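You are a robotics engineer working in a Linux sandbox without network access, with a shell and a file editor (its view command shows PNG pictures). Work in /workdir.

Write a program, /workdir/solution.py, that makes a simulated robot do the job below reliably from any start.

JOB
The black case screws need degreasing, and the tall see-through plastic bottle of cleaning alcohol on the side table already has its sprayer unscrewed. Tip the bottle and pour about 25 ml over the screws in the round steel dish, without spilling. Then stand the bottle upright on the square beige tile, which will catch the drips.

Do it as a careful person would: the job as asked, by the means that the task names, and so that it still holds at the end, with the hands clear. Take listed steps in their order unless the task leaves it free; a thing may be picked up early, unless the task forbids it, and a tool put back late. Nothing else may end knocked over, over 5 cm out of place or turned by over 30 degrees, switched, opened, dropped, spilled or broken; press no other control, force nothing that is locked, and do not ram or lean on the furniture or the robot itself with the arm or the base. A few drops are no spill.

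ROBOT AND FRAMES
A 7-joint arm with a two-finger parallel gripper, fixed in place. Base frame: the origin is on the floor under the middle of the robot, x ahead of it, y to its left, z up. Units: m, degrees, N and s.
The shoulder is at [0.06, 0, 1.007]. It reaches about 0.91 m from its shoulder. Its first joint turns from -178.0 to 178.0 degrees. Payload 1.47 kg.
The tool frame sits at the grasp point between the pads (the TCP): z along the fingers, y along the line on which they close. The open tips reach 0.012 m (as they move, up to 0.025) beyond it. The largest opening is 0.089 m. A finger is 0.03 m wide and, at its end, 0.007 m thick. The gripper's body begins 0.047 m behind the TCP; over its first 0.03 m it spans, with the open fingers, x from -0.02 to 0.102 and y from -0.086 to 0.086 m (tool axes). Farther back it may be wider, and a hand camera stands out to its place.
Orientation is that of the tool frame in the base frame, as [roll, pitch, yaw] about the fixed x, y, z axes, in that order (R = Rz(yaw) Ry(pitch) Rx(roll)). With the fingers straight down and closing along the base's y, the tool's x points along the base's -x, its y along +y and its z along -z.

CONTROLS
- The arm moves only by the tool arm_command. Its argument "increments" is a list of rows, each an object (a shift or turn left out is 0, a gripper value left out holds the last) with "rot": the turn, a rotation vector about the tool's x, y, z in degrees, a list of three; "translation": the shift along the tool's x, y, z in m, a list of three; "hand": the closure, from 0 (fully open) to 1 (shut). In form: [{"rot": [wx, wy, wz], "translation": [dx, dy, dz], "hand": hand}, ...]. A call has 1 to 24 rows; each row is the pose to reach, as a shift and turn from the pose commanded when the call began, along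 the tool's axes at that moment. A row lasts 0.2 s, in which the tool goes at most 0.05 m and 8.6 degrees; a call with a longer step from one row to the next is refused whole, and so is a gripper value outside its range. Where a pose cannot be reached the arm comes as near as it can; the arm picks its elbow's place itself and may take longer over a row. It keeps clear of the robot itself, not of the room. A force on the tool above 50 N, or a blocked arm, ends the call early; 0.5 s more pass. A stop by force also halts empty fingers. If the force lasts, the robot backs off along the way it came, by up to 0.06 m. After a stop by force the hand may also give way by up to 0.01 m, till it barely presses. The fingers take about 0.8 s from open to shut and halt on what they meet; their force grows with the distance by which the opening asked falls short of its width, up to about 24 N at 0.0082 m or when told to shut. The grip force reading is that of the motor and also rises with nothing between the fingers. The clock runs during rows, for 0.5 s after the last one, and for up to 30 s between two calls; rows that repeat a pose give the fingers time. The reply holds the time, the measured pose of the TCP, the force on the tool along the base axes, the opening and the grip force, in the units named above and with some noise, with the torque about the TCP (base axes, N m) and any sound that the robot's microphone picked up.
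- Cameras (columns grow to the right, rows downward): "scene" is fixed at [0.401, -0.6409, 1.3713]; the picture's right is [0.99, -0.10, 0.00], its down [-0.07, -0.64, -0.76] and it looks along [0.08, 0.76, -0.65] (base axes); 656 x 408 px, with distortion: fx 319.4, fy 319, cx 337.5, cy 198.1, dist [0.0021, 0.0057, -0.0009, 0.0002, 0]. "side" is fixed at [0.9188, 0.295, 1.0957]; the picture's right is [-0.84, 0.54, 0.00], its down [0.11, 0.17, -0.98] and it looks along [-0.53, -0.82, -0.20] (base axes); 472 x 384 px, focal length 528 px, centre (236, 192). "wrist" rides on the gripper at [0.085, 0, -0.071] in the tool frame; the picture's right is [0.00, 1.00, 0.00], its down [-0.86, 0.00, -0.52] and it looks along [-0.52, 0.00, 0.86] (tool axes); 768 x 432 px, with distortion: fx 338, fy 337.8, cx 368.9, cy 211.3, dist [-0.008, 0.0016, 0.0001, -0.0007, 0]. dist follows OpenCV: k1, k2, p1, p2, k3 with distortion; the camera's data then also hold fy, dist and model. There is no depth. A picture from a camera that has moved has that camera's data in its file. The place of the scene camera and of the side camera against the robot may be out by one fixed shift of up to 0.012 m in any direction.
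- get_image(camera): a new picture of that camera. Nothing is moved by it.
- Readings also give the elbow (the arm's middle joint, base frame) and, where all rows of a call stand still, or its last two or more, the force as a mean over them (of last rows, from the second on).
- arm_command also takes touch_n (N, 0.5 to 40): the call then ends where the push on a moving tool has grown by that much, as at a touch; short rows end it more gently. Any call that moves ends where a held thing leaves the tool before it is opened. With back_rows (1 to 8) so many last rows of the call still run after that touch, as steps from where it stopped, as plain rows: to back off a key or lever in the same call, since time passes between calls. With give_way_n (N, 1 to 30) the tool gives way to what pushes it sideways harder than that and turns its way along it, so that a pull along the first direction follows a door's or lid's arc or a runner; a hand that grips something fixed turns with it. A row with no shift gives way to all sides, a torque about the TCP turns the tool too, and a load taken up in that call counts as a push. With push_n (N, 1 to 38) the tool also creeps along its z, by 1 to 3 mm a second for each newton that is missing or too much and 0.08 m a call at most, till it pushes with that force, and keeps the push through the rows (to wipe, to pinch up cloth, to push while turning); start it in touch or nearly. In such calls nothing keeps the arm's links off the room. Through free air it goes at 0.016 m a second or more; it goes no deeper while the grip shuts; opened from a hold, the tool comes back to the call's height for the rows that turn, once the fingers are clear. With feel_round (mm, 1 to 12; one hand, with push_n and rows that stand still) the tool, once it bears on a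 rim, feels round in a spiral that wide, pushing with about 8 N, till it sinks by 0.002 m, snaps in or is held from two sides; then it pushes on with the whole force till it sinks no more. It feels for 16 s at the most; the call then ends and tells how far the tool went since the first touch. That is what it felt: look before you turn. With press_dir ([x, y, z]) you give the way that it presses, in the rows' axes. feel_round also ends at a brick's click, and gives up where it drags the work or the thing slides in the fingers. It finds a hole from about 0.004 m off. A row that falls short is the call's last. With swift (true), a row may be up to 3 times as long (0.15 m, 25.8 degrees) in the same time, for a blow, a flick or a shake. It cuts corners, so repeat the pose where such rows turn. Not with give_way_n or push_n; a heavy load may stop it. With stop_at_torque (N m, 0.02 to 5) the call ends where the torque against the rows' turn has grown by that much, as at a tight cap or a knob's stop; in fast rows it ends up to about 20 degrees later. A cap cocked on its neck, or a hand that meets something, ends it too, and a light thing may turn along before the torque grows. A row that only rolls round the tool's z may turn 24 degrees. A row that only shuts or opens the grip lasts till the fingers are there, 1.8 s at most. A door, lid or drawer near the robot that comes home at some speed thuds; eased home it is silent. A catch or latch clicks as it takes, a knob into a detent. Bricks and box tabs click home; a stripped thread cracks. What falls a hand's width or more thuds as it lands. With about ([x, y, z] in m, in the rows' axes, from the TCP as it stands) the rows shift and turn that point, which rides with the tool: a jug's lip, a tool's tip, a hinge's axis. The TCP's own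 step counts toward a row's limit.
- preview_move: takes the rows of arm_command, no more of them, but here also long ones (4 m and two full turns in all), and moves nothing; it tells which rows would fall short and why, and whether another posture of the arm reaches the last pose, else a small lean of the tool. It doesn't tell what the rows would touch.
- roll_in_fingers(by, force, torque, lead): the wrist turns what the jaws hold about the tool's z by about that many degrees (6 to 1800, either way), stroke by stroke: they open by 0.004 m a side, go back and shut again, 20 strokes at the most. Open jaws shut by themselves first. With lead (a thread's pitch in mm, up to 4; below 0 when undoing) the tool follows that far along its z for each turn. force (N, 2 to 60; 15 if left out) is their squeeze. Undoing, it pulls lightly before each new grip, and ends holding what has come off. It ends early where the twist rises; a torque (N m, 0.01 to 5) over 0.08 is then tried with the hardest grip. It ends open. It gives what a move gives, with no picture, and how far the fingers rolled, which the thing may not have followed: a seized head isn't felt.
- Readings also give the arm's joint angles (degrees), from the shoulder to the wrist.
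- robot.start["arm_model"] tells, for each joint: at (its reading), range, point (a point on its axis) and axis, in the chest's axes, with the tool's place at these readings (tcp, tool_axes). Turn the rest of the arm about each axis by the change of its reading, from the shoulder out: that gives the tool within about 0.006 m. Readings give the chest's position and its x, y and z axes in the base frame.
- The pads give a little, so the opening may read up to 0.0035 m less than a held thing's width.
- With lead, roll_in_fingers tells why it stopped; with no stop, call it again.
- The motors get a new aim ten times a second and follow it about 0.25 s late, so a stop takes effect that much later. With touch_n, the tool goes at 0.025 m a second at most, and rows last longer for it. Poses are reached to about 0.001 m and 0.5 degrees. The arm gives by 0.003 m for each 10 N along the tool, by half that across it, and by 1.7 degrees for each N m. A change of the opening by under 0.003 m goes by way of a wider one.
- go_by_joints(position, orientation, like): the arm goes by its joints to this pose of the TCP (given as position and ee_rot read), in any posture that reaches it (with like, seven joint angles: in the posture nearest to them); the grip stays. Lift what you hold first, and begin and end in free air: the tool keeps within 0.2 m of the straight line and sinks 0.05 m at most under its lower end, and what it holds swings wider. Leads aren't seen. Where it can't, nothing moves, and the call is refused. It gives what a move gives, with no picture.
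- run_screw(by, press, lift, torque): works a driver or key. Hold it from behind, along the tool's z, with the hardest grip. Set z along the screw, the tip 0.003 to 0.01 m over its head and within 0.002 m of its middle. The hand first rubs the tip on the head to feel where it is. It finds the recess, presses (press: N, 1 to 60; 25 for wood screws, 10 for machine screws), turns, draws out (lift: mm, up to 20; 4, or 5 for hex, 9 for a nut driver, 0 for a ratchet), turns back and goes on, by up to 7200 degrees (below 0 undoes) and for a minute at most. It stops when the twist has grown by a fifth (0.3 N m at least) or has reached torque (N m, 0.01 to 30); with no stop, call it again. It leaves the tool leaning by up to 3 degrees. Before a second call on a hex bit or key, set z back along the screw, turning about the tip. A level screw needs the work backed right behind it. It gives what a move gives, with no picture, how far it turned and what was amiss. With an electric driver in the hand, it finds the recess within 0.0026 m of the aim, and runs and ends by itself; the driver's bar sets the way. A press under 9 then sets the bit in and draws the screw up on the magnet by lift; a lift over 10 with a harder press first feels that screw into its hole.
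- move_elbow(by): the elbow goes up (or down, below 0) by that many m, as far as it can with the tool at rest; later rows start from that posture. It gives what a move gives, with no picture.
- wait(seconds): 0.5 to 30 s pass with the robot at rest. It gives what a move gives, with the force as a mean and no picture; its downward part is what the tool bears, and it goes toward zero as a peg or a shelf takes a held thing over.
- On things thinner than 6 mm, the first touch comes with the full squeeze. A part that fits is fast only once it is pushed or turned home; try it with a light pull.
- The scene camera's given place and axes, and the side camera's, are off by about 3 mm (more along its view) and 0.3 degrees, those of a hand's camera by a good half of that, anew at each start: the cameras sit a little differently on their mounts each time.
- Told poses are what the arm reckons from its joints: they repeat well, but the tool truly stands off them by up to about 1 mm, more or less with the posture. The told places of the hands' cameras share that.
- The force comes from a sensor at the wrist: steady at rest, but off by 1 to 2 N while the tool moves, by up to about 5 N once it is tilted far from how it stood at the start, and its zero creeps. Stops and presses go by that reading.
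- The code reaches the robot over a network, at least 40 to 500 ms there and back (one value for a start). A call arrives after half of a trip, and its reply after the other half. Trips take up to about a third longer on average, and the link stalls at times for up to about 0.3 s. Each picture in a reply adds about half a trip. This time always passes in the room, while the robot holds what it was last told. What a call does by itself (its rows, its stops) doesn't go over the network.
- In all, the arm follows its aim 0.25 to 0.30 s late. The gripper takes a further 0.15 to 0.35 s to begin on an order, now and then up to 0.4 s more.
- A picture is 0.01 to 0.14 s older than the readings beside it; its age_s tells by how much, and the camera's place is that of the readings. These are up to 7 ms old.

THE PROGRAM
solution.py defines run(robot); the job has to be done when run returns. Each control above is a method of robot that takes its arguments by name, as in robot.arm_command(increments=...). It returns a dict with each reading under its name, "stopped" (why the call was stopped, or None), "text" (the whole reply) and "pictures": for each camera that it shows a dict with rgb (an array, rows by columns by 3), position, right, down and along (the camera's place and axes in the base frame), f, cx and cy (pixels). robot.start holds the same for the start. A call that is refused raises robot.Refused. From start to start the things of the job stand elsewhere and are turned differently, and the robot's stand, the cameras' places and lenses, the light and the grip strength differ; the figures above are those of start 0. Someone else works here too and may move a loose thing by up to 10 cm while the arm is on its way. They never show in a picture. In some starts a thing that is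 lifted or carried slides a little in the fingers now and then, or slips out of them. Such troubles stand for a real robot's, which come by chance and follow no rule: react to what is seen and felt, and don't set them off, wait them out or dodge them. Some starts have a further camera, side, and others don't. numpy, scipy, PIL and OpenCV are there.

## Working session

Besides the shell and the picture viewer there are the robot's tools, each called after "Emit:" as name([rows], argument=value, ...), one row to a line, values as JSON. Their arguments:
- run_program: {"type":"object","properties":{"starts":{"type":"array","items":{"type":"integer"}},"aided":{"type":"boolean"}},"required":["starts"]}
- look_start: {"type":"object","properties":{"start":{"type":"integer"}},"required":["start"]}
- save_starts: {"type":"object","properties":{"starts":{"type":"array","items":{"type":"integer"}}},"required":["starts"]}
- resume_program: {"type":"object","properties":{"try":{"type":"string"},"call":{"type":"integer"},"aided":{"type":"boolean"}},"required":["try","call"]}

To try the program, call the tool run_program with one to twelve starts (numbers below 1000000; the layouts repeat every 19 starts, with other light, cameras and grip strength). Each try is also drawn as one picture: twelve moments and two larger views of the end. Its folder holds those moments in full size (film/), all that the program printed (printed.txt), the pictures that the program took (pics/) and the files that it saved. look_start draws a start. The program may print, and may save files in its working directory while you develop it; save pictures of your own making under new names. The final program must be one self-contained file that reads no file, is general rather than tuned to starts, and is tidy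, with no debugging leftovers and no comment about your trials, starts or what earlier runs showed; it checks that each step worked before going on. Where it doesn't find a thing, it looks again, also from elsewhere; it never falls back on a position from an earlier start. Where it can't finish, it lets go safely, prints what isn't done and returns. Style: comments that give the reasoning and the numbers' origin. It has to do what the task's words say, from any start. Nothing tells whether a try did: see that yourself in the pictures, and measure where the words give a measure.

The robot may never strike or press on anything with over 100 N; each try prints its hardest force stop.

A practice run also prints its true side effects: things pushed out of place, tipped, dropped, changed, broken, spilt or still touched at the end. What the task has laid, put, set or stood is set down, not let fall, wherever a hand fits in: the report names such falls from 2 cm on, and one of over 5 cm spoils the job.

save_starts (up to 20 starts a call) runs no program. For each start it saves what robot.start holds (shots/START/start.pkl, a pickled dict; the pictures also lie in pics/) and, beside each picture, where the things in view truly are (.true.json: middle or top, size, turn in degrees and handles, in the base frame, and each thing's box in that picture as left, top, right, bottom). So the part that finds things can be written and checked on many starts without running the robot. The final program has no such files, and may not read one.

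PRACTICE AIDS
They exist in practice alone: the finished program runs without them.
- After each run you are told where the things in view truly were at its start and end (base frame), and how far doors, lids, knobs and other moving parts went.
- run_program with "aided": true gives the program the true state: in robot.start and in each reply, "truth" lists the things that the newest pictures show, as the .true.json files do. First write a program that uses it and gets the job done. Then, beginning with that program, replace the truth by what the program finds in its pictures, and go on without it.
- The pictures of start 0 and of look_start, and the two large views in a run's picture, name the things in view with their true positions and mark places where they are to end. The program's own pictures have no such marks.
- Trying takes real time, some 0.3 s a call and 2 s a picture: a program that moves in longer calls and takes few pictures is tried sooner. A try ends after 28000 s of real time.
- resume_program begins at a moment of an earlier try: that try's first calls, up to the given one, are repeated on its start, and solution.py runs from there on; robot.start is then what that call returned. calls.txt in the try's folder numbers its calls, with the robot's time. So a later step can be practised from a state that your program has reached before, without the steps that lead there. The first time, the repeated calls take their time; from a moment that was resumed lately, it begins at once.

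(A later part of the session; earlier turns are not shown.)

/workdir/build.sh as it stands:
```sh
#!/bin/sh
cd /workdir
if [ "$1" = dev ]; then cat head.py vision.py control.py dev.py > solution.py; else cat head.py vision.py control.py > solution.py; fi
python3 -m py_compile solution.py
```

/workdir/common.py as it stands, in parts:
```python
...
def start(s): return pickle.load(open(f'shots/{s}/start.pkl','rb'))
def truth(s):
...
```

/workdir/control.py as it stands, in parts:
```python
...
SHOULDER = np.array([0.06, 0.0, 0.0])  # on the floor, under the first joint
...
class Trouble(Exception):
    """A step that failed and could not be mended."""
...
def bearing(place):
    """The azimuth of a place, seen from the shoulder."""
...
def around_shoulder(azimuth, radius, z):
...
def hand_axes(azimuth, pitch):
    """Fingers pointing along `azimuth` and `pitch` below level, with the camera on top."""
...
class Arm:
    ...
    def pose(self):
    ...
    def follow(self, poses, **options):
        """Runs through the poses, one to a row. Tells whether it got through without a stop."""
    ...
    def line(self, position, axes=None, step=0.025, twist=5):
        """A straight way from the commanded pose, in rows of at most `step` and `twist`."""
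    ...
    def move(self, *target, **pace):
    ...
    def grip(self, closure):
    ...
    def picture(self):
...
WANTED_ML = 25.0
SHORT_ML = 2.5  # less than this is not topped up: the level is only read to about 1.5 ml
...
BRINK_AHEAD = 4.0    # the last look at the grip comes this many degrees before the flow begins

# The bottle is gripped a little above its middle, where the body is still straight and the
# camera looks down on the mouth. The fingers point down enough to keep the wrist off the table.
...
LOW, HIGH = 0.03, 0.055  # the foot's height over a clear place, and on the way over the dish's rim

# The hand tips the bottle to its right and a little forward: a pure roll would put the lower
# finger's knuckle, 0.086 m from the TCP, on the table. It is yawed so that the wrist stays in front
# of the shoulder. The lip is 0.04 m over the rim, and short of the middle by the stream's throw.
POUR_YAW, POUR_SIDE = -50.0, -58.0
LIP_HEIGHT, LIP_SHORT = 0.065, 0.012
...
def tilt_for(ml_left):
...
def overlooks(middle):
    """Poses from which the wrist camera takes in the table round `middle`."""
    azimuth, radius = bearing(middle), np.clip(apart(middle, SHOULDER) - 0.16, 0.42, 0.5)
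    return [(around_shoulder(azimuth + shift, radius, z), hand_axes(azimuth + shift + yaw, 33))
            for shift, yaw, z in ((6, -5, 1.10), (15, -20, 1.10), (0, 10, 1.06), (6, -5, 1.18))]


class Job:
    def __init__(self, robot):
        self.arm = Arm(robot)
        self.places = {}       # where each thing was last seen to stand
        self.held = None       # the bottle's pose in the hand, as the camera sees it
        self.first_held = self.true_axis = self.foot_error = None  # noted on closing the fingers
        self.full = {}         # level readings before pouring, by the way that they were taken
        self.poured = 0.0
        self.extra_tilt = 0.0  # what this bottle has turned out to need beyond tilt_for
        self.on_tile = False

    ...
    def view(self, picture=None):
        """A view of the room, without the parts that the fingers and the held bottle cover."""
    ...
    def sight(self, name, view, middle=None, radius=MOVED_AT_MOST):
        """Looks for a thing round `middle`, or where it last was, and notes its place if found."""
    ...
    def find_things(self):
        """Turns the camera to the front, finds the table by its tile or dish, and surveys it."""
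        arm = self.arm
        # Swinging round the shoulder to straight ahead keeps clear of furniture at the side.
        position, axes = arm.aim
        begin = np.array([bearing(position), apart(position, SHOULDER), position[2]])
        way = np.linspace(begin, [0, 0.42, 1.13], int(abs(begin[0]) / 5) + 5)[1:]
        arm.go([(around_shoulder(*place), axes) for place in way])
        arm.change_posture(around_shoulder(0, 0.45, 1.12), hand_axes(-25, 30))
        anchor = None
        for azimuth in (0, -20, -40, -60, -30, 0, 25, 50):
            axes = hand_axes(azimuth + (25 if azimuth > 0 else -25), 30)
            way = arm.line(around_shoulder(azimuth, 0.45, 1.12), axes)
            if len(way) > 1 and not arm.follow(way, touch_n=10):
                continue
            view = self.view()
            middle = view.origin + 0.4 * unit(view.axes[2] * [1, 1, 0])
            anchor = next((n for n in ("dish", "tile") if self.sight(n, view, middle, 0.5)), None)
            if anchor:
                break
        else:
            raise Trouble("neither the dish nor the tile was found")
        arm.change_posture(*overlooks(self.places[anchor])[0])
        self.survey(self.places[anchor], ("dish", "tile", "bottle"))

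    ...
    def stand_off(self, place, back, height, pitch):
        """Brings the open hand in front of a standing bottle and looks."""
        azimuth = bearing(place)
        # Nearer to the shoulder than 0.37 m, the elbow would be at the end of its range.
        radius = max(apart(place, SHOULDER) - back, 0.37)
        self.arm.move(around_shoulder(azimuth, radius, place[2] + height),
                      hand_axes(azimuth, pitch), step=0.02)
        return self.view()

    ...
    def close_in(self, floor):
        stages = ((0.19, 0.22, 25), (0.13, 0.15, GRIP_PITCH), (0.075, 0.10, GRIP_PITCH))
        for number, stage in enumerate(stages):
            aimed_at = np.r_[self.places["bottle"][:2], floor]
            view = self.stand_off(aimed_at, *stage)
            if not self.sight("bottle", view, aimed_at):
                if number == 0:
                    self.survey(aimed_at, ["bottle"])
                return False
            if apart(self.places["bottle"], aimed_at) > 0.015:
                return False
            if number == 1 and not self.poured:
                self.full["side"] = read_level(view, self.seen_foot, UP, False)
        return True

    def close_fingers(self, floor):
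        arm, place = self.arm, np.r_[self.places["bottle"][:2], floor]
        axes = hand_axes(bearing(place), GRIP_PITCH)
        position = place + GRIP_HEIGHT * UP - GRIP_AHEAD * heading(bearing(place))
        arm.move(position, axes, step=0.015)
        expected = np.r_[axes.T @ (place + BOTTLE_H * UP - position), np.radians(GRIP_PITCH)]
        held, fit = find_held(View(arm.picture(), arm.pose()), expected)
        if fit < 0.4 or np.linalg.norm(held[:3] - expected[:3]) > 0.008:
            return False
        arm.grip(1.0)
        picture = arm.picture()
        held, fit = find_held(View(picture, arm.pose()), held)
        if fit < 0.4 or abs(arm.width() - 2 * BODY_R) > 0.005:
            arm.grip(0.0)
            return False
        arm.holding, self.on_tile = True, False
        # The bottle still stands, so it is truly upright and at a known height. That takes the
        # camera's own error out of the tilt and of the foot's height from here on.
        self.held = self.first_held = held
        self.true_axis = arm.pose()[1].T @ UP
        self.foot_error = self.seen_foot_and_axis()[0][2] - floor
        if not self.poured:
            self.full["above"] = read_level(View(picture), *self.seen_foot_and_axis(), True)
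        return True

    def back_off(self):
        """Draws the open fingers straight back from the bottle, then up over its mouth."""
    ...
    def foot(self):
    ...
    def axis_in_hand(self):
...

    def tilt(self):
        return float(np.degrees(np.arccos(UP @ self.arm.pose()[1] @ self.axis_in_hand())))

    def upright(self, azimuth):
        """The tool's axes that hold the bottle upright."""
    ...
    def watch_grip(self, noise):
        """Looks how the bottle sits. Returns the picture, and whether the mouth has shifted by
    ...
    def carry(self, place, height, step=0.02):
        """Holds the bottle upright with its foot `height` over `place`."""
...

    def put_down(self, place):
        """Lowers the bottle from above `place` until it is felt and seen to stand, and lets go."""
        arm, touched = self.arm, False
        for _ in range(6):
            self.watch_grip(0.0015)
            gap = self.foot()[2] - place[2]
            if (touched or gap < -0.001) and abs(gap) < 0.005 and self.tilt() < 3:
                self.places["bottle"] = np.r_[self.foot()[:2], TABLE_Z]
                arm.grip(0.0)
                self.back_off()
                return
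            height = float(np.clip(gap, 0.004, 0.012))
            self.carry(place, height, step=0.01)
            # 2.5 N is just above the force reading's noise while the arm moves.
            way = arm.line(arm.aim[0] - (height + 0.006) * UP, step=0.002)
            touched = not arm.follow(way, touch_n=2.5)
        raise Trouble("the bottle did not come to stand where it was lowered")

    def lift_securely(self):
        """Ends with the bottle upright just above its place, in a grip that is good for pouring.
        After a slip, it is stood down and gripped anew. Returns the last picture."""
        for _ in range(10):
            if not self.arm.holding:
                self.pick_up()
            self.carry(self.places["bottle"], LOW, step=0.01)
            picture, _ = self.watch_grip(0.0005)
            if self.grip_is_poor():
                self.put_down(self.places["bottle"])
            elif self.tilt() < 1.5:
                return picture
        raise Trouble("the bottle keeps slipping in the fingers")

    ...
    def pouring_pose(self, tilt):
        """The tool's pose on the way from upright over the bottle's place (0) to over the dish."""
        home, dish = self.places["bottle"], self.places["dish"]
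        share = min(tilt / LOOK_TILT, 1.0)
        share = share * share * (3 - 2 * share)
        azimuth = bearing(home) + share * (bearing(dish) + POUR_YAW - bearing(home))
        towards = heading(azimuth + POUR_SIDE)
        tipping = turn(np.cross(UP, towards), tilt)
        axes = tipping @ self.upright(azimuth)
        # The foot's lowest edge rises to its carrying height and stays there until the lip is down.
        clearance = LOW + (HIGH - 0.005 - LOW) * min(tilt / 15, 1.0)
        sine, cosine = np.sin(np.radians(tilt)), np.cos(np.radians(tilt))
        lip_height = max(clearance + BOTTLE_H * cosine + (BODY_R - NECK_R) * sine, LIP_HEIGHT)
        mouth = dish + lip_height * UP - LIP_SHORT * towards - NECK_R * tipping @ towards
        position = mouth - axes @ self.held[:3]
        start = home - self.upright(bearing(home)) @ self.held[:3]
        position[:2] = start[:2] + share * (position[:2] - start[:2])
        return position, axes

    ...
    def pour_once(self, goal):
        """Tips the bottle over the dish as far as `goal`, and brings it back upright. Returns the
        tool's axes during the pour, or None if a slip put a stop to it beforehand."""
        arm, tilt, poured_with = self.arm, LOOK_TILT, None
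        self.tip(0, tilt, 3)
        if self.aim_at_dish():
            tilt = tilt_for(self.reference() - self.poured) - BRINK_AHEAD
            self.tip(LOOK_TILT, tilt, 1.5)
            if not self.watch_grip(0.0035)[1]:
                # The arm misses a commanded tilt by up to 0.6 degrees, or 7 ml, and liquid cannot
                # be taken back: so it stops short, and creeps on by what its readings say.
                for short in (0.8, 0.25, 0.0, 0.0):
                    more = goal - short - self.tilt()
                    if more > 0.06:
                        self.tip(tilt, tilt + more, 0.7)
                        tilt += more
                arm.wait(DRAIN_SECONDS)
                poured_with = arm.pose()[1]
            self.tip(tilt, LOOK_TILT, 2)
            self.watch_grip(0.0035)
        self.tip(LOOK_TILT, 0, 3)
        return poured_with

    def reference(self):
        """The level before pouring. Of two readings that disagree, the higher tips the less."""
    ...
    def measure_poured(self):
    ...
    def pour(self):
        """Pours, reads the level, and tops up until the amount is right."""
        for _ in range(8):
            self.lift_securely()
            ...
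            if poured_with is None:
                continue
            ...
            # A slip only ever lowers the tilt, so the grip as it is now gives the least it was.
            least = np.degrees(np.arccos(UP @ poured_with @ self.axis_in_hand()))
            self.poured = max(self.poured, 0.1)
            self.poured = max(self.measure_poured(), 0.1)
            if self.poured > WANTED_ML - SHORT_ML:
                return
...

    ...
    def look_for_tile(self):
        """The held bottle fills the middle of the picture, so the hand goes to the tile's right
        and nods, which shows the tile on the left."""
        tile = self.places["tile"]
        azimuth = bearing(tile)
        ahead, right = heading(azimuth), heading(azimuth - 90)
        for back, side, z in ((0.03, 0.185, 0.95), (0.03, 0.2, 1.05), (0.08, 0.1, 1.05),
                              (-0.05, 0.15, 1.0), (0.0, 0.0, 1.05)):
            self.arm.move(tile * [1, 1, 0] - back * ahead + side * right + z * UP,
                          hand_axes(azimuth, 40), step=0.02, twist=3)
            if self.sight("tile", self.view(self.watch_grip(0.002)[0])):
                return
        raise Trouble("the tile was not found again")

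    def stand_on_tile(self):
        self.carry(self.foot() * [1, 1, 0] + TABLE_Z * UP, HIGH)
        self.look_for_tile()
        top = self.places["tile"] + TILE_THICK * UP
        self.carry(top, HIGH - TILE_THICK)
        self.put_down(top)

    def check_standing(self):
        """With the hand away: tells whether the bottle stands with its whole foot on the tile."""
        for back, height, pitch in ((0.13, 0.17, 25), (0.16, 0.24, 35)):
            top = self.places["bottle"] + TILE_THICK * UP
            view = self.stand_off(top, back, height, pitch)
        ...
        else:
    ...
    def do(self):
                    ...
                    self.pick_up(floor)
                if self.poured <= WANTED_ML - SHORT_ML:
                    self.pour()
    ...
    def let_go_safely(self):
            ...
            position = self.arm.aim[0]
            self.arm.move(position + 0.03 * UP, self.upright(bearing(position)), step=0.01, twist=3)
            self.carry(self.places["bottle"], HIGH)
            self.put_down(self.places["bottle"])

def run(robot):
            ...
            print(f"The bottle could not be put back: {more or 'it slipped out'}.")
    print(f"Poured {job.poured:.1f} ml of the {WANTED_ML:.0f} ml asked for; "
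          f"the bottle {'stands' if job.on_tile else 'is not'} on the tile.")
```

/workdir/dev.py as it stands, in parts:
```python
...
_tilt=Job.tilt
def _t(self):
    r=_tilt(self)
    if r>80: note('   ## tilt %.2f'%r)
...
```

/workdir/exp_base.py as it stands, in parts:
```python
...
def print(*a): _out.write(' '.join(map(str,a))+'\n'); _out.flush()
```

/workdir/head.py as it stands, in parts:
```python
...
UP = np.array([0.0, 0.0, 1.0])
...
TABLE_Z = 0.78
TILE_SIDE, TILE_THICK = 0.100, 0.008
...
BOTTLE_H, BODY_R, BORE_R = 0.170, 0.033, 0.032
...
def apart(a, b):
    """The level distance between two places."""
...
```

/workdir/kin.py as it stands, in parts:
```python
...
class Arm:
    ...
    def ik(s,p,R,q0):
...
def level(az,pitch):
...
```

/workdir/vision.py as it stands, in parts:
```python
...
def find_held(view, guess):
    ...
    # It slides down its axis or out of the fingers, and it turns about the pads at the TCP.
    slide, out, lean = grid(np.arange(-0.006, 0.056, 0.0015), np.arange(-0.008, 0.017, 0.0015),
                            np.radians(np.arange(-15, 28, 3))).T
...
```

```bash
cd /workdir && cut -c1-210 runs/006_start3/notes.txt; echo; sed -n 24,60p runs/006_start6/notes.txt | cut -c1-200
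```

```text
1 find_things 16 t 3.9 [0.4799, -0.0, 1.1305] F [-0.3, -0.2, 0.0] w 0.0888 [-38 -12  32 101   6  90 174] 
2 find_things 0 t 7.7 [0.5099, -0.0001, 1.1198] F [1.9, 2.7, 1.3] w 0.0888 [-35 -46  37 152  -7  13  38] 
3 find_things>view PIC [('spray ', [0.537, -0.495, 0.865], 0), ('screw ', [0.435, -0.366, 0.793], 0), ('cerami', [0.544, -0.304, 0.784], 0)]
   ## dish (array([ 0.4292, -0.3652,  0.7789]), 0.64) 0.5s
4 find_things 0 t 11.1 [0.3879, -0.2622, 1.1005] F [1.4, 3.4, 0.2] w 0.0888 [-46 -45   8 161   0   7   7] 
5 find_things>survey 1 t 13.1 [0.3877, -0.2627, 1.0994] F [1.1, 3.5, 0.4] w 0.0888 [-46 -45   8 161   0   7   7] 
6 find_things>survey>view PIC [('spray ', [0.537, -0.495, 0.865], 0), ('screw ', [0.435, -0.366, 0.793], 0), ('cerami', [0.544, -0.304, 0.784], 0)]
   ## dish (array([ 0.4324, -0.3639,  0.7803]), 0.8) 0.3s
   ## tile (array([ 0.5437, -0.3024,  0.7782,  0.7756]), 0.81) 0.5s
   ## bottle (array([ 0.5353, -0.4941,  0.78  ]), 0.57) 0.9s
7 pick_up>close_in>stand_off 7 t 17.5 [0.4033, -0.3573, 0.9993] F [0.8, 4.4, 0.2] w 0.0888 [-52  -8   5 160  -1 -38   2] 
8 pick_up>close_in>stand_off>view PIC [('spray ', [0.537, -0.495, 0.865], 0), ('screw ', [0.435, -0.366, 0.793], 0), ('cerami', [0.544, -0.304, 0.784], 0)]
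   ## bottle (array([ 0.5355, -0.4934,  0.7807]), 0.64) 0.6s
9 pick_up>close_in>stand_off 5 t 20.4 [0.4451, -0.3998, 0.929] F [1.2, 5.0, 0.3] w 0.0888 [-51  21   5 148   1 -58  -2] 
10 pick_up>close_in>stand_off>view PIC [('spray ', [0.537, -0.495, 0.865], 0), ('screw ', [0.435, -0.366, 0.793], 0), ('cerami', [0.544, -0.304, 0.784], 0)]
   ## bottle (array([ 0.5354, -0.4934,  0.7807]), 0.63) 0.6s
   ## level 136.4 0.0s
11 pick_up>close_in>stand_off 4 t 23.3 [0.4837, -0.4397, 0.8792] F [1.3, 4.7, 0.3] w 0.0888 [-50  36   4 134   1 -59  -3] 
12 pick_up>close_in>stand_off>view PIC [('spray ', [0.537, -0.495, 0.865], 0), ('screw ', [0.435, -0.366, 0.793], 0), ('cerami', [0.544, -0.304, 0.784], 0)]
   ## bottle (array([ 0.5352, -0.4931,  0.7813]), 0.74) 0.7s
13 pick_up>close_fingers 5 t 26.3 [0.5338, -0.4911, 0.8743] F [1.3, 5.0, 0.4] w 0.0888 [-49  43   4 118   1 -51  -3] 
14 pick_up>close_fingers PIC [('spray ', [0.537, -0.495, 0.865], 0), ('screw ', [0.435, -0.366, 0.793], 0), ('cerami', [0.544, -0.304, 0.784], 0)]
   ## held (array([ 73.7,   0.7, -23.7,  19.7]), array([77.3,  2.5]), 0.54) 0.4s
15 pick_up>close_fingers 2 t 29.6 [0.5332, -0.4905, 0.874] F [1.3, 4.9, 0.6] w 0.0649 [-49  43   4 118   1 -51  -3] 
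16 pick_up>close_fingers PIC [('spray ', [0.537, -0.495, 0.865], 0), ('screw ', [0.435, -0.366, 0.793], 0), ('cerami', [0.544, -0.304, 0.784], 0)]
   ## held (array([ 74.2,   0.7, -23. ,  19.6]), array([77.6,  3.3]), 0.62) 0.3s
   ## level 138.8 0.1s
17 pour>lift_securely>carry 3 t 31.9 [0.5332, -0.4892, 0.9023] F [1.3, 5.0, -1.7] w 0.0649 [-49  38   4 120   1 -48  -3] 
18 pour>lift_securely>watch_grip PIC [('spray ', [0.538, -0.494, 0.893], 0), ('screw ', [0.435, -0.366, 0.793], 0), ('cerami', [0.544, -0.304, 0.784], 0)]
   ## held (array([ 74.2,   0.8, -22.5,  19.6]), array([77.4,  3.6]), 0.63) 0.3s
19 pour>pour_once>tip 24 t 38.3 [0.5104, -0.319, 0.8945] F [0.2, 4.4, -1.7] w 0.0649 [-36  19  18 139  50 -40  53] 
20 pour>pour_once>aim_at_dish>watch_grip PIC [('spray ', [0.52, -0.321, 0.888], 70), ('screw ', [0.435, -0.366, 0.793], 0), ('cerami', [0.544, -0.304, 0.784], 0)]
   ## held (array([ 74.7,  -0.2, -22.1,  19.7]), array([77.8,  4.4]), 0.46) 0.4s
   ## dish (array([ 0.4341, -0.3651,  0.7792]), 0.55) 0.2s
21 pour>pour_once>tip 12 t 42.6 [0.5118, -0.3202, 0.8682] F [1.6, 3.8, -1.5] w 0.0649 [-52  26  24 145  18 -51  84] 
22 pour>pour_once>watch_grip PIC [('spray ', [0.522, -0.321, 0.865], 88), ('screw ', [0.435, -0.366, 0.793], 0), ('cerami', [0.544, -0.304, 0.784], 0)]
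   ## held (array([ 74.6,  -1. , -22.7,  19.5]), array([77.9,  3.5]), 0.48) 0.4s
   ## tilt 87.73
23 pour>pour_once>tip 8 t 45.9 [0.5113, -0.3215, 0.863] F [1.0, 3.9, -1.4] w 0.0649 [-56  30  25 145  11 -55  90] 
   ## tilt 92.96
24 pour>pour_once>tip 1 t 47.0 [0.5104, -0.3213, 0.8635] F [0.9, 4.0, -1.1] w 0.0649 [-56  29  25 145  11 -55  90] 
   ## tilt 93.35
25 pour>pour_once>tip 1 t 48.1 [0.5107, -0.321, 0.8642] F [1.1, 3.9, -1.3] w 0.0649 [-57  30  26 145  10 -55  91] 
   ## tilt 93.92
26 pour>pour_once 0 t 55.4 [0.5109, -0.3209, 0.8643] F [0.9, 3.6, -1.1] w 0.0649 [-57  30  26 145  10 -55  91] 
27 pour>pour_once>tip 12 t 58.8 [0.5126, -0.3202, 0.8949] F [0.7, 4.1, -1.6] w 0.0649 [-35  19  17 138  50 -40  53] 
28 pour>pour_once>watch_grip PIC [('spray ', [0.522, -0.321, 0.888], 70), ('screw ', [0.435, -0.366, 0.793], 0), ('cerami', [0.544, -0.304, 0.784], 0)]
   ## held (array([ 74.3,  -0.4, -22.8,  19.8]), array([77.6,  3.8]), 0.47) 0.4s
29 pour>pour_once>tip 24 t 65.3 [0.533, -0.4896, 0.9018] F [1.4, 5.2, -1.6] w 0.0649 [-48  38   2 120   0 -48  -1] 
30 pour>watch_grip PIC [('spray ', [0.537, -0.494, 0.893], 0), ('screw ', [0.435, -0.366, 0.793], 0), ('cerami', [0.544, -0.304, 0.784], 0)]
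   ## held (array([ 73.9,   0.4, -22.5,  19.7]), array([77.1,  3.7]), 0.56) 0.5s
31 pour>measure_poured 0 t 68.0 [0.533, -0.4897, 0.9015] F [1.2, 5.2, -1.5] w 0.0649 [-48  38   2 120   0 -48  -1] 
32 pour>measure_poured>lift_securely>carry 1 t 69.1 [0.5332, -0.4897, 0.903] F [0.8, 4.7, -1.8] w 0.0649 [-48  38   2 120   0 -48  -1] 
33 pour>measure_poured>lift_securely>watch_grip PIC [('spray ', [0.537, -0.494, 0.894], 0), ('screw ', [0.435, -0.366, 0.793], 0), ('cerami', [0.544, -0.304, 0.784], 0)]
   ## held (array([ 74.3,   0.8, -23. ,  19.7]), array([77.7,  3.3]), 0.59) 0.4s
   ## level 112.9 0.2s
34 stand_on_tile>carry 2 t 71.4 [0.5317, -0.4881, 0.9279] F [0.9, 4.9, -1.4] w 0.0649 [-47  34   2 121   0 -45  -1] 
35 stand_on_tile>look_for_tile 9 t 74.2 [0.4197, -0.4435, 0.949] F [0.7, 2.5, -0.9] w 0.0649 [-98  17  31 122 -97 -20  66] 
36 stand_on_tile>look_for_tile>watch_grip PIC [('spray ', [0.422, -0.445, 0.938], 20), ('screw ', [0.435, -0.366, 0.793], 0), ('cerami', [0.544, -0.304, 0.784], 0)]
   ## held (array([ 74.1,   0.9, -22.9,  19.8]), array([77.5,  3.5]), 0.56) 0.6s
   ## tile (array([ 0.5437, -0.3022,  0.7801,  0.7801]), 0.82) 0.6s
37 stand_on_tile>carry 10 t 78.9 [0.5403, -0.2988, 0.9275] F [1.3, 3.8, -1.1] w 0.0649 [-53  24  24 146   4 -58 -11] 
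38 stand_on_tile>put_down>watch_grip PIC [('spray ', [0.546, -0.303, 0.919], 0), ('screw ', [0.435, -0.366, 0.793], 0), ('cerami', [0.544, -0.304, 0.784], 0)]
   ## held (array([ 74.4,   1. , -22.7,  19.7]), array([77.7,  3.7]), 0.64) 0.4s
39 stand_on_tile>put_down>carry 4 t 81.4 [0.5404, -0.2995, 0.8927] F [1.7, 4.4, -1.0] w 0.0649 [-53  32  24 144   4 -63 -13] 
40 stand_on_tile>put_down 10 t 84.0 [0.541, -0.2993, 0.8822] F [1.9, 4.0, 0.8] w 0.0649 [-52  34  23 143   3 -65 -14] stopped in row 9: the force on the tool changed by as much as was aske
41 stand_on_tile>put_down>watch_grip PIC [('spray ', [0.546, -0.303, 0.873], 0), ('screw ', [0.435, -0.366, 0.793], 0), ('cerami', [0.544, -0.304, 0.784], 0)]
   ## held (array([ 74.1,   0.8, -22.7,  19.5]), array([77.4,  3.3]), 0.61) 0.4s
42 stand_on_tile>put_down 2 t 86.7 [0.54, -0.2987, 0.8821] F [2.0, 3.8, 0.8] w 0.0884 [-52  34  23 143   3 -65 -14] 
43 stand_on_tile>put_down>back_off 5 t 88.5 [0.4828, -0.2638, 0.887] F [1.9, 4.1, 0.8] w 0.0884 [-54  29  23 156   2 -73 -11] 
44 stand_on_tile>put_down>back_off 4 t 90.2 [0.4831, -0.264, 0.9798] F [1.3, 4.1, 0.7] w 0.0884 [-57   3  25 160   1 -53  -1] 
45 check_standing>stand_off 4 t 91.9 [0.4319, -0.2322, 0.9584] F [1.5, 3.6, 1.1] w 0.0884 [-57  -7  23 171  -4 -50   4] 
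46 check_standing>stand_off>view PIC [('spray ', [0.546, -0.302, 0.873], 0), ('screw ', [0.435, -0.366, 0.793], 0), ('cerami', [0.544, -0.304, 0.784], 0)]
   ## bottle (array([ 0.5434, -0.3011,  0.7891]), 0.7) 0.6s
   ## level 108.9 0.0s
   ## tile (array([ 0.4773, -0.2893,  0.7831,  0.8517]), 0.38) 0.5s

15 pick_up>close_fingers 2 t 25.2 [0.5698, -0.4577, 0.8748] F [-0.1, 0.5, 0.1] w 0.0653 [-46  44   6 117   2 -50  -5] 
16 pick_up>close_fingers PIC [('spray ', [0.572, -0.46, 0.865], 0), ('screw ', [0.474, -0.402, 0.793], 0), ('cerami', [0.58, -0.269, 0.784], 0)]
   ## held (array([ 74. ,   0.5, -25.9,  19.8]), array([78.4,  0.7]), 0.68) 0.3s
   ## level 139.9 0.2s
17 pour>lift_securely>carry 3 t 27.0 [0.571, -0.4581, 0.9044] F [0.0, 0.3, -1.5] w 0.0653 [-46  39   6 118   2 -47  -4] 
18 pour>lift_securely>watch_grip PIC [('spray ', [0.573, -0.461, 0.894], 0), ('screw ', [0.474, -0.402, 0.793], 0), ('cerami', [0.58, -0.269, 0.784], 0)]
   ## held (array([ 73.6,   0.6, -25.9,  20. ]), array([78.1,  0.8]), 0.61) 0.3s
19 pour>pour_once>tip 24 t 32.8 [0.5507, -0.357, 0.8927] F [-0.2, 0.5, -1.6] w 0.066 [-35  26  15 126  53 -36  46] 
20 pour>pour_once>aim_at_dish>watch_grip PIC [('spray ', [0.591, -0.341, 0.872], 65), ('screw ', [0.474, -0.402, 0.793], 0), ('cerami', [0.58, -0.269, 0.784], 0)]
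   ## held (array([ 37.5,  -0.6, -15. ,  22.5]), array([40.4,  0.5]), 0.39) 1.1s
21 pour>pour_once>tip 24 t 39.4 [0.5688, -0.4574, 0.9491] F [0.0, 0.3, -1.5] w 0.066 [-54  29  15 120   5 -33  -5] 
22 pour>pour_once>tip 2 t 40.4 [0.57, -0.4597, 0.9387] F [-0.1, 0.4, -1.7] w 0.0653 [-51  32  12 120   6 -39  -9] 
23 pour>lift_securely>carry 1 t 41.2 [0.5705, -0.4594, 0.9425] F [0.1, 0.3, -1.5] w 0.0653 [-51  32  12 120   6 -39  -9] 
24 pour>lift_securely>watch_grip PIC [('spray ', [0.574, -0.463, 0.89], 3), ('screw ', [0.474, -0.402, 0.793], 0), ('cerami', [0.58, -0.269, 0.784], 0)]
   ## held (array([ 31.9,   0.4, -16.9,  26.7]), array([36.1, -0.8]), 0.68) 1.1s
25 pour>lift_securely>put_down>watch_grip PIC [('spray ', [0.574, -0.463, 0.89], 3), ('screw ', [0.474, -0.402, 0.793], 0), ('cerami', [0.58, -0.269, 0.784], 0)]
   ## held (array([ 31.5,   0.4, -16.7,  26.7]), array([35.7, -0.8]), 0.69) 0.3s
26 pour>lift_securely>put_down>carry 2 t 43.9 [0.5729, -0.4596, 0.9295] F [0.0, 0.3, -1.3] w 0.0653 [-50  32  11 119   7 -34 -10] 
27 pour>lift_securely>put_down 10 t 46.3 [0.5727, -0.4604, 0.9177] F [0.0, 0.3, 0.2] w 0.0653 [-50  33  11 118   7 -35 -10] stopped in row 9: the force on the tool changed by as much as was aske
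28 pour>lift_securely>put_down>watch_grip PIC [('spray ', [0.573, -0.461, 0.865], 1), ('screw ', [0.474, -0.402, 0.793], 0), ('cerami', [0.58, -0.269, 0.784], 0)]
   ## held (array([ 31.8,   0. , -16.6,  26.5]), array([35.9, -0.6]), 0.73) 0.4s
29 pour>lift_securely>put_down 2 t 48.4 [0.572, -0.4601, 0.9178] F [0.0, 0.2, 0.1] w 0.0888 [-50  33  11 119   7 -35 -10] 
30 pour>lift_securely>put_down>back_off 5 t 50.0 [0.5199, -0.4122, 0.9227] F [-0.3, 0.3, 0.1] w 0.0888 [-52  24  12 135   5 -42  -7] 
31 pour>lift_securely>put_down>back_off 3 t 51.1 [0.52, -0.4122, 0.98] F [0.0, 0.2, 0.1] w 0.0888 [-52  14  12 135   5 -33  -6] 
32 pour>lift_securely>pick_up>close_in>stand_off 7 t 53.1 [0.4303, -0.3318, 0.9996] F [-0.1, 0.4, 0.2] w 0.0888 [-54  -7  12 160  -2 -37   3] 
33 pour>lift_securely>pick_up>close_in>stand_off>view PIC [('spray ', [0.573, -0.461, 0.865], 0), ('screw ', [0.474, -0.402, 0.793], 0), ('cerami', [0.58, -0.269, 0.784], 0)]
   ## bottle (array([ 0.5731, -0.4603,  0.7823]), 0.68) 0.5s
34 pour>lift_securely>pick_up>close_in>stand_off 5 t 55.4 [0.4756, -0.373, 0.9302] F [0.0, 0.2, 0.1] w 0.0888 [-52  21  11 147   2 -58  -5] 
35 pour>lift_securely>pick_up>close_in>stand_off>view PIC [('spray ', [0.573, -0.461, 0.865], 0), ('screw ', [0.474, -0.402, 0.793], 0), ('cerami', [0.58, -0.269, 0.784], 0)]
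   ## bottle (array([ 0.572 , -0.4595,  0.7826]), 0.66) 0.6s
   ## level 138.0 0.0s
36 pour>lift_securely>pick_up>close_in>stand_off 4 t 57.5 [0.5161, -0.4085, 0.88] F [-0.3, 0.4, 0.1] w 0.0888 [-52  36  12 133   2 -59  -8] 
37 pour>lift_securely>pick_up>close_in>stand_off>view PIC [('spray ', [0.573, -0.461, 0.865], 0), ('screw ', [0.474, -0.402, 0.793], 0), ('cerami', [0.58, -0.269, 0.784], 0)]
   ## bottle (array([ 0.5716, -0.4596,  0.7823]), 0.69) 0.7s
38 pour>lift_securely>pick_up>close_fingers 5 t 60.0 [0.5691, -0.4576, 0.8754] F [-0.2, 0.4, 0.2] w 0.0888 [-51  44  11 117   3 -50  -9] 
39 pour>lift_securely>pick_up>close_fingers PIC [('spray ', [0.573, -0.461, 0.865], 0), ('screw ', [0.474, -0.402, 0.793], 0), ('cerami', [0.58, -0.269, 0.784], 0)]
   ## held (array([ 73.4,   0.2, -25.4,  20. ]), array([77.7,  1.2]), 0.61) 1.2s
```

View /workdir/runs/006_start3/film.png

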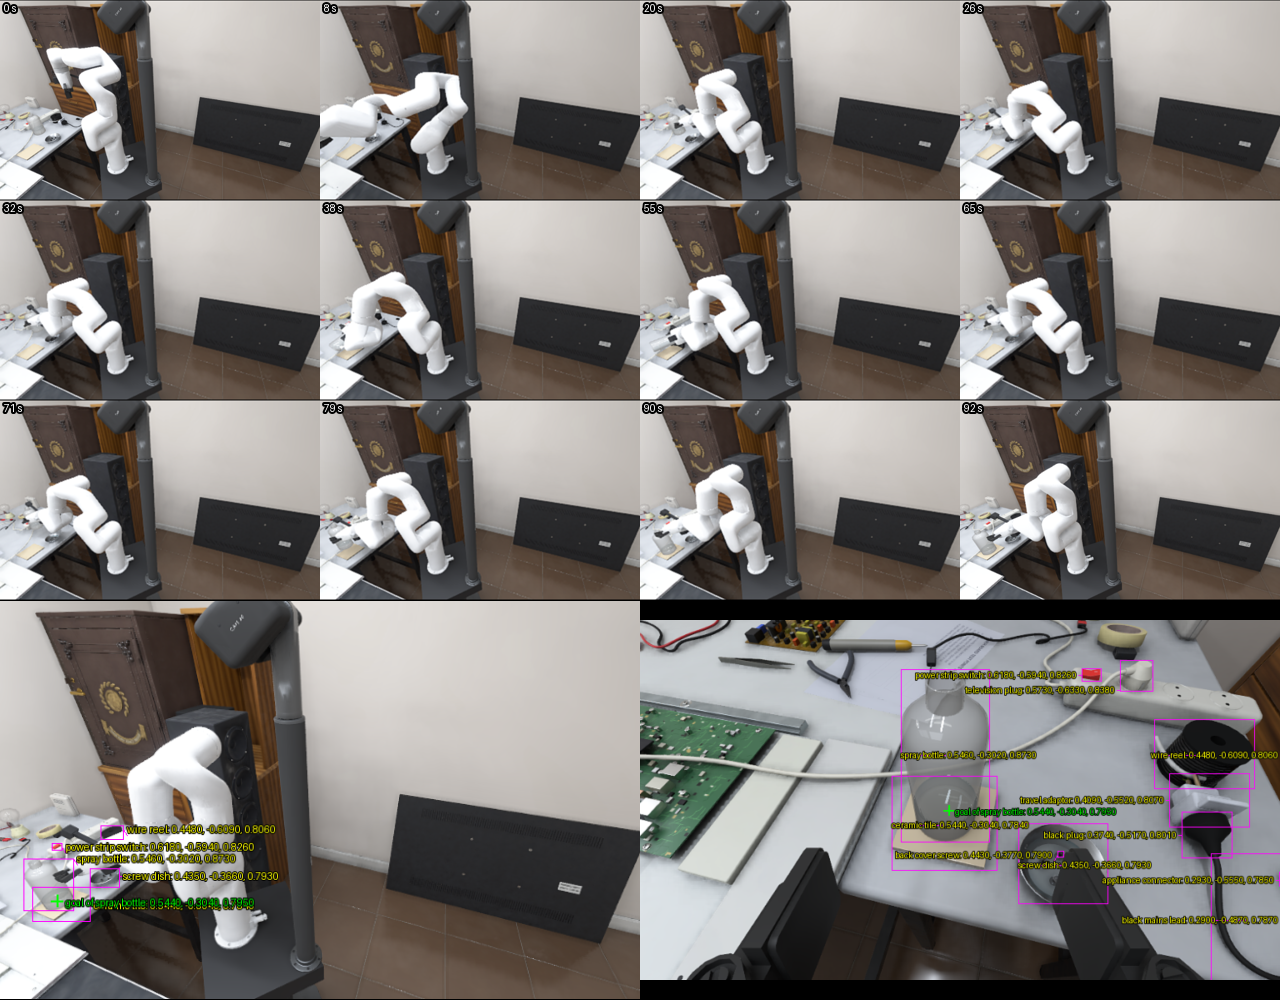

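```bash
cd /workdir && python3 - <<'EOF'
import os,sys; sys.path.insert(0,'.')
from kin import *
np.set_printoptions(precision=0,suppress=True)
A=Arm(start(0))
for pitch,z in((25,1.0),(15,.93),(15,.87),(25,.958),(35,1.03),(33,1.1),(40,.94)):
    print(pitch,z,[ (r,A.ik(np.array([.06+r,0,z]),level(0,pitch),np.array([0,0,0,150,0,-40,0.]))[0][[1,3,5]]) for r in(.36,.39,.42,.46)])
R=[np.hypot(truth(s)[n]['centre'][0]-.06,truth(s)[n]['centre'][1]) for s in range(19) for n in('spray bottle','ceramic tile','screw dish')]
print(np.round(np.array(R).reshape(-1,3).T*100))
EOF
```

```text
25 1.0 [(0.36, array([-44., 181., -37.])), (0.39, array([-33., 180., -32.])), (0.42, array([-24., 175., -36.])), (0.46, array([-14., 167., -38.]))]
15 0.93 [(0.36, array([ 18., 181., -94.])), (0.39, array([ 17., 176., -88.])), (0.42, array([ 17., 171., -84.])), (0.46, array([ 19., 164., -78.]))]
15 0.87 [(0.36, array([108., 177., -95.])), (0.39, array([ 95., 171., -95.])), (0.42, array([ 65., 165., -95.])), (0.46, array([ 36., 159., -90.]))]
25 0.958 [(0.36, array([-50., 181., -69.])), (0.39, array([-16., 181., -50.])), (0.42, array([-10., 175., -50.])), (0.46, array([ -3., 167., -49.]))]
35 1.03 [(0.36, array([-59., 177.,   7.])), (0.39, array([-47., 173.,  -0.])), (0.42, array([-38., 168.,  -5.])), (0.46, array([-27., 161.,  -9.]))]
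33 1.1 [(0.36, array([-64., 169.,  18.])), (0.39, array([-54., 165.,  12.])), (0.42, array([-45., 161.,   7.])), (0.46, array([-34., 155.,   2.]))]
40 0.94 [(0.36, array([-39., 181., -14.])), (0.39, array([-29., 177., -18.])), (0.42, array([-21., 171., -20.])), (0.46, array([-12., 163., -22.]))]
[[74. 74. 69. 69. 88. 79. 69. 64. 79. 64. 69. 74. 74. 64. 74. 64. 69. 79.
  69.]
 [65. 65. 59. 57. 78. 70. 59. 52. 68. 54. 60. 63. 65. 54. 63. 54. 57. 68.
  57.]
 [63. 57. 56. 52. 69. 61. 58. 54. 69. 51. 57. 60. 58. 46. 62. 45. 52. 61.
  54.]]
```

```bash
cd /workdir && python3 - <<'EOF'
s=open('control.py').read()
def rep(a,b):
    global s
    assert s.count(a)==1,a
    s=s.replace(a,b)
def between(a,b,new):
    global s
    i=s.index(a); j=s.index(b,i); s=s[:i]+new+s[j:]
between("# The bottle is gripped a little above","# The hand tips",'''# The bottle is gripped at its middle: as low as leaves its mouth in the wrist camera's picture.
# The fingers point down enough to keep the wrist off the table.
GRIP_HEIGHT, GRIP_PITCH, GRIP_AHEAD = 0.085, 15.0, 0.003
# The pads are 0.03 m wide and reach 0.015 m past the axis, and the shoulder begins 0.044 m above
# the grip. After a slide of more than this, down or outwards, a second one could lose the bottle.
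MOST_SLIDE = np.array([0.012, 0.007])
MOST_LEAN = 10.0
CARRY_HEIGHT = 0.055  # of the foot: clears the dish's rim even after a slide of 0.03 m
NEAREST = 0.42        # closer to the shoulder than this, the elbow is at the end of its range

''')
rep("POUR_YAW, POUR_SIDE = -50.0, -58.0","POUR_YAW, POUR_SIDE = -46.0, -58.0")
rep('''        # Nearer to the shoulder than 0.37 m, the elbow would be at the end of its range.
        radius = max(apart(place, SHOULDER) - back, 0.37)
''','''        radius = max(apart(place, SHOULDER) - back, NEAREST)
''')
rep("np.clip(apart(middle, SHOULDER) - 0.16, 0.42, 0.5)","np.clip(apart(middle, SHOULDER) - 0.16, NEAREST, 0.5)")
rep("[0, 0.42, 1.13]","[0, NEAREST, 1.13]")
rep("stages = ((0.19, 0.22, 25), (0.13, 0.15, GRIP_PITCH), (0.075, 0.10, GRIP_PITCH))",
    "stages = ((0.19, 0.22, 25), (0.13, 0.15, 20), (0.08, GRIP_HEIGHT + 0.005, GRIP_PITCH))")
rep('''        self.poured = 0.0
''','''        self.poured = None     # ml, from the first pour on
''')
rep("if number == 1 and not self.poured:","if number == 1 and self.poured is None:")
rep("        if not self.poured:\n","        if self.poured is None:\n")
rep('''    def tilt(self):
        return float(np.degrees(np.arccos(UP @ self.arm.pose()[1] @ self.axis_in_hand())))
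''','''    def tilt(self, axes=None):
        """The bottle's tilt, as it is or as it would be with these axes of the tool."""
        axis = (self.arm.pose()[1] if axes is None else axes) @ self.axis_in_hand()
        return float(np.degrees(np.arctan2(np.linalg.norm(axis[:2]), axis[2])))
''')
between("    def put_down(self, place):","    def lift_securely",'''    def put_down(self, place):
        """Lowers the bottle from above `place`, and lets go once it is felt and seen to stand at
        that height. Tells whether it did."""
        arm, touched = self.arm, False
        for _ in range(5):
            self.watch_grip(0.0015)
            gap = self.foot()[2] - place[2]
            if touched and abs(gap) < TILE_THICK / 2 and self.tilt() < 3:
                self.places["bottle"] = np.r_[self.foot()[:2], TABLE_Z]
                arm.grip(0.0)
                self.back_off()
                return True
            height = float(np.clip(gap, 0.006, 0.012))
            self.carry(place, height, step=0.01)
            # 2.5 N is just above the force reading's noise while the arm moves.
            way = arm.line(arm.aim[0] - (height + 0.006) * UP, step=0.002)
            touched = not arm.follow(way, touch_n=2.5)
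        return False

    def put_back(self):
        if not self.put_down(self.places["bottle"]):
            raise Trouble("the bottle did not come to stand on the table")

''')
rep('''            self.carry(self.places["bottle"], LOW, step=0.01)''','''            self.carry(self.places["bottle"], CARRY_HEIGHT, step=0.01)''')
rep('''                self.put_down(self.places["bottle"])
            elif''','''                self.put_back()
            elif''')
rep('''        # The foot's lowest edge rises to its carrying height and stays there until the lip is down.
        clearance = LOW + (HIGH - 0.005 - LOW) * min(tilt / 15, 1.0)
''','''        # The foot's lowest edge stays at its carrying height until the lip is down.
''')
rep("max(clearance + BOTTLE_H","max(CARRY_HEIGHT + BOTTLE_H")
rep('''            tilt = tilt_for(self.reference() - self.poured) - BRINK_AHEAD
''','''            tilt = tilt_for(self.reference() - (self.poured or 0)) - BRINK_AHEAD
''')
rep('''            if not self.watch_grip(0.0035)[1]:
''','''            if not self.watch_grip(0.0035)[1]:
                self.poured = self.poured or 0.0
''')
rep('''                    if more > 0.06:''','''                    if more > 0.12:''')
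rep('''            self.put_down(self.places["bottle"])
        raise Trouble("the liquid's level could not be read after''','''            self.put_back()
        raise Trouble("the liquid's level could not be read after''')
rep('''            least = np.degrees(np.arccos(UP @ poured_with @ self.axis_in_hand()))
            self.poured = max(self.poured, 0.1)
            self.poured = max(self.measure_poured(), 0.1)
''','''            least = self.tilt(poured_with)
            self.poured = max(self.measure_poured(), 0.0)
''')
between("        tile = self.places[\"tile\"]\n        azimuth = bearing(tile)","    def check_standing",'''        tile = self.places["tile"]
        distance = apart(tile, SHOULDER)
        for back, side, z in ((0.03, 0.185, 0.95), (0.03, 0.21, 1.04), (0.09, 0.12, 1.04),
                              (-0.07, 0.16, 1.0), (0.0, 0.05, 1.04)):
            azimuth = bearing(tile) - np.degrees(np.arcsin(side / distance))
            radius = max(np.sqrt(distance ** 2 - side ** 2) - back, NEAREST + 0.02)
            self.arm.move(around_shoulder(azimuth, radius, z), hand_axes(azimuth, 37),
                          step=0.02, twist=3)
            if self.sight("tile", self.view(self.watch_grip(0.002)[0])):
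                return
        raise Trouble("the tile was not found again")

    def stand_on_tile(self):
        for _ in range(3):
            self.carry(np.r_[self.foot()[:2], TABLE_Z], CARRY_HEIGHT)
            self.look_for_tile()
            self.carry(self.places["tile"], CARRY_HEIGHT)
            if self.put_down(self.places["tile"] + TILE_THICK * UP):
                return
        raise Trouble("the bottle did not come to stand on the tile")

''')
rep("if self.poured <= WANTED_ML - SHORT_ML:","if (self.poured or 0) <= WANTED_ML - SHORT_ML:")
rep('''position + 0.03 * UP, self.upright(bearing(position)), step=0.01, twist=3)
            self.carry(self.places["bottle"], HIGH)
            self.put_down(self.places["bottle"])''','''position + 0.08 * UP, self.upright(bearing(position)), step=0.01, twist=3)
            self.carry(self.places["bottle"], CARRY_HEIGHT)
            self.put_back()''')
rep("{job.poured:.1f}","{job.poured or 0:.1f}")
open('control.py','w').write(s)
s=open('vision.py').read()
rep("np.arange(-0.006, 0.056, 0.0015)","np.arange(-0.009, 0.066, 0.0015)")
open('vision.py','w').write(s)
s=open('dev.py').read()
rep('''def _t(self):
    r=_tilt(self)''','''def _t(self,*a):
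    r=_tilt(self,*a)''')
open('dev.py','w').write(s)
EOF
./build.sh dev
cat > brief.py <<'EOF'
import sys,re,glob,numpy as np,pickle
for d in sorted(glob.glob(f'/workdir/runs/{sys.argv[1]}*')):
    L=open(d+'/notes.txt').read().splitlines(); out=[]; who=''; lasth=None; J=[]
    for l in L:
        if not l.startswith('   ##'):
            who=l.split()[1].split('>')[-2:] ; 
            if 'stopped' in l and 'put_down' not in l: out.append('STOP '+l[:40])
            m=re.search(r'w \S+ \[(.*?)\]',l)
            if m and 'find_things' not in l: J.append([int(x) for x in m.group(1).split()])
            if 'close_fingers 2' in l: out.append('GRIP'); lasth=None
            continue
        w=l.split()
        if w[1]=='held':
            v=[float(x) for x in re.findall(r'-?\d+\.\d*',l)]
            if lasth is None or np.hypot(v[0]-lasth[0],v[2]-lasth[2])>2.5 or v[6]<.4: out.append(f'h({v[4]:.0f},{v[5]:.0f},{v[3]:.1f}°,{v[6]:.2f})'); lasth=v
        elif w[1]=='tilt':
            if out and out[-1].startswith('T'): out.pop()
            out.append('T'+w[2])
        elif w[1]=='level': out.append('L'+w[2])
        else: out.append(w[1][0]+re.findall(r'(\d\.\d+)\) \d',l)[-1][1:] if 'None' not in l else w[1][0]+'-')
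    J=np.array(J)
    print(d.split('/')[-1],' '.join(out),'| j3',J[:,2].min(),J[:,2].max(),'j4',J[:,3].max(),'j5',J[:,4].min(),J[:,4].max(),'j6',J[:,5].min())
EOF
```

```text
(no output)
```

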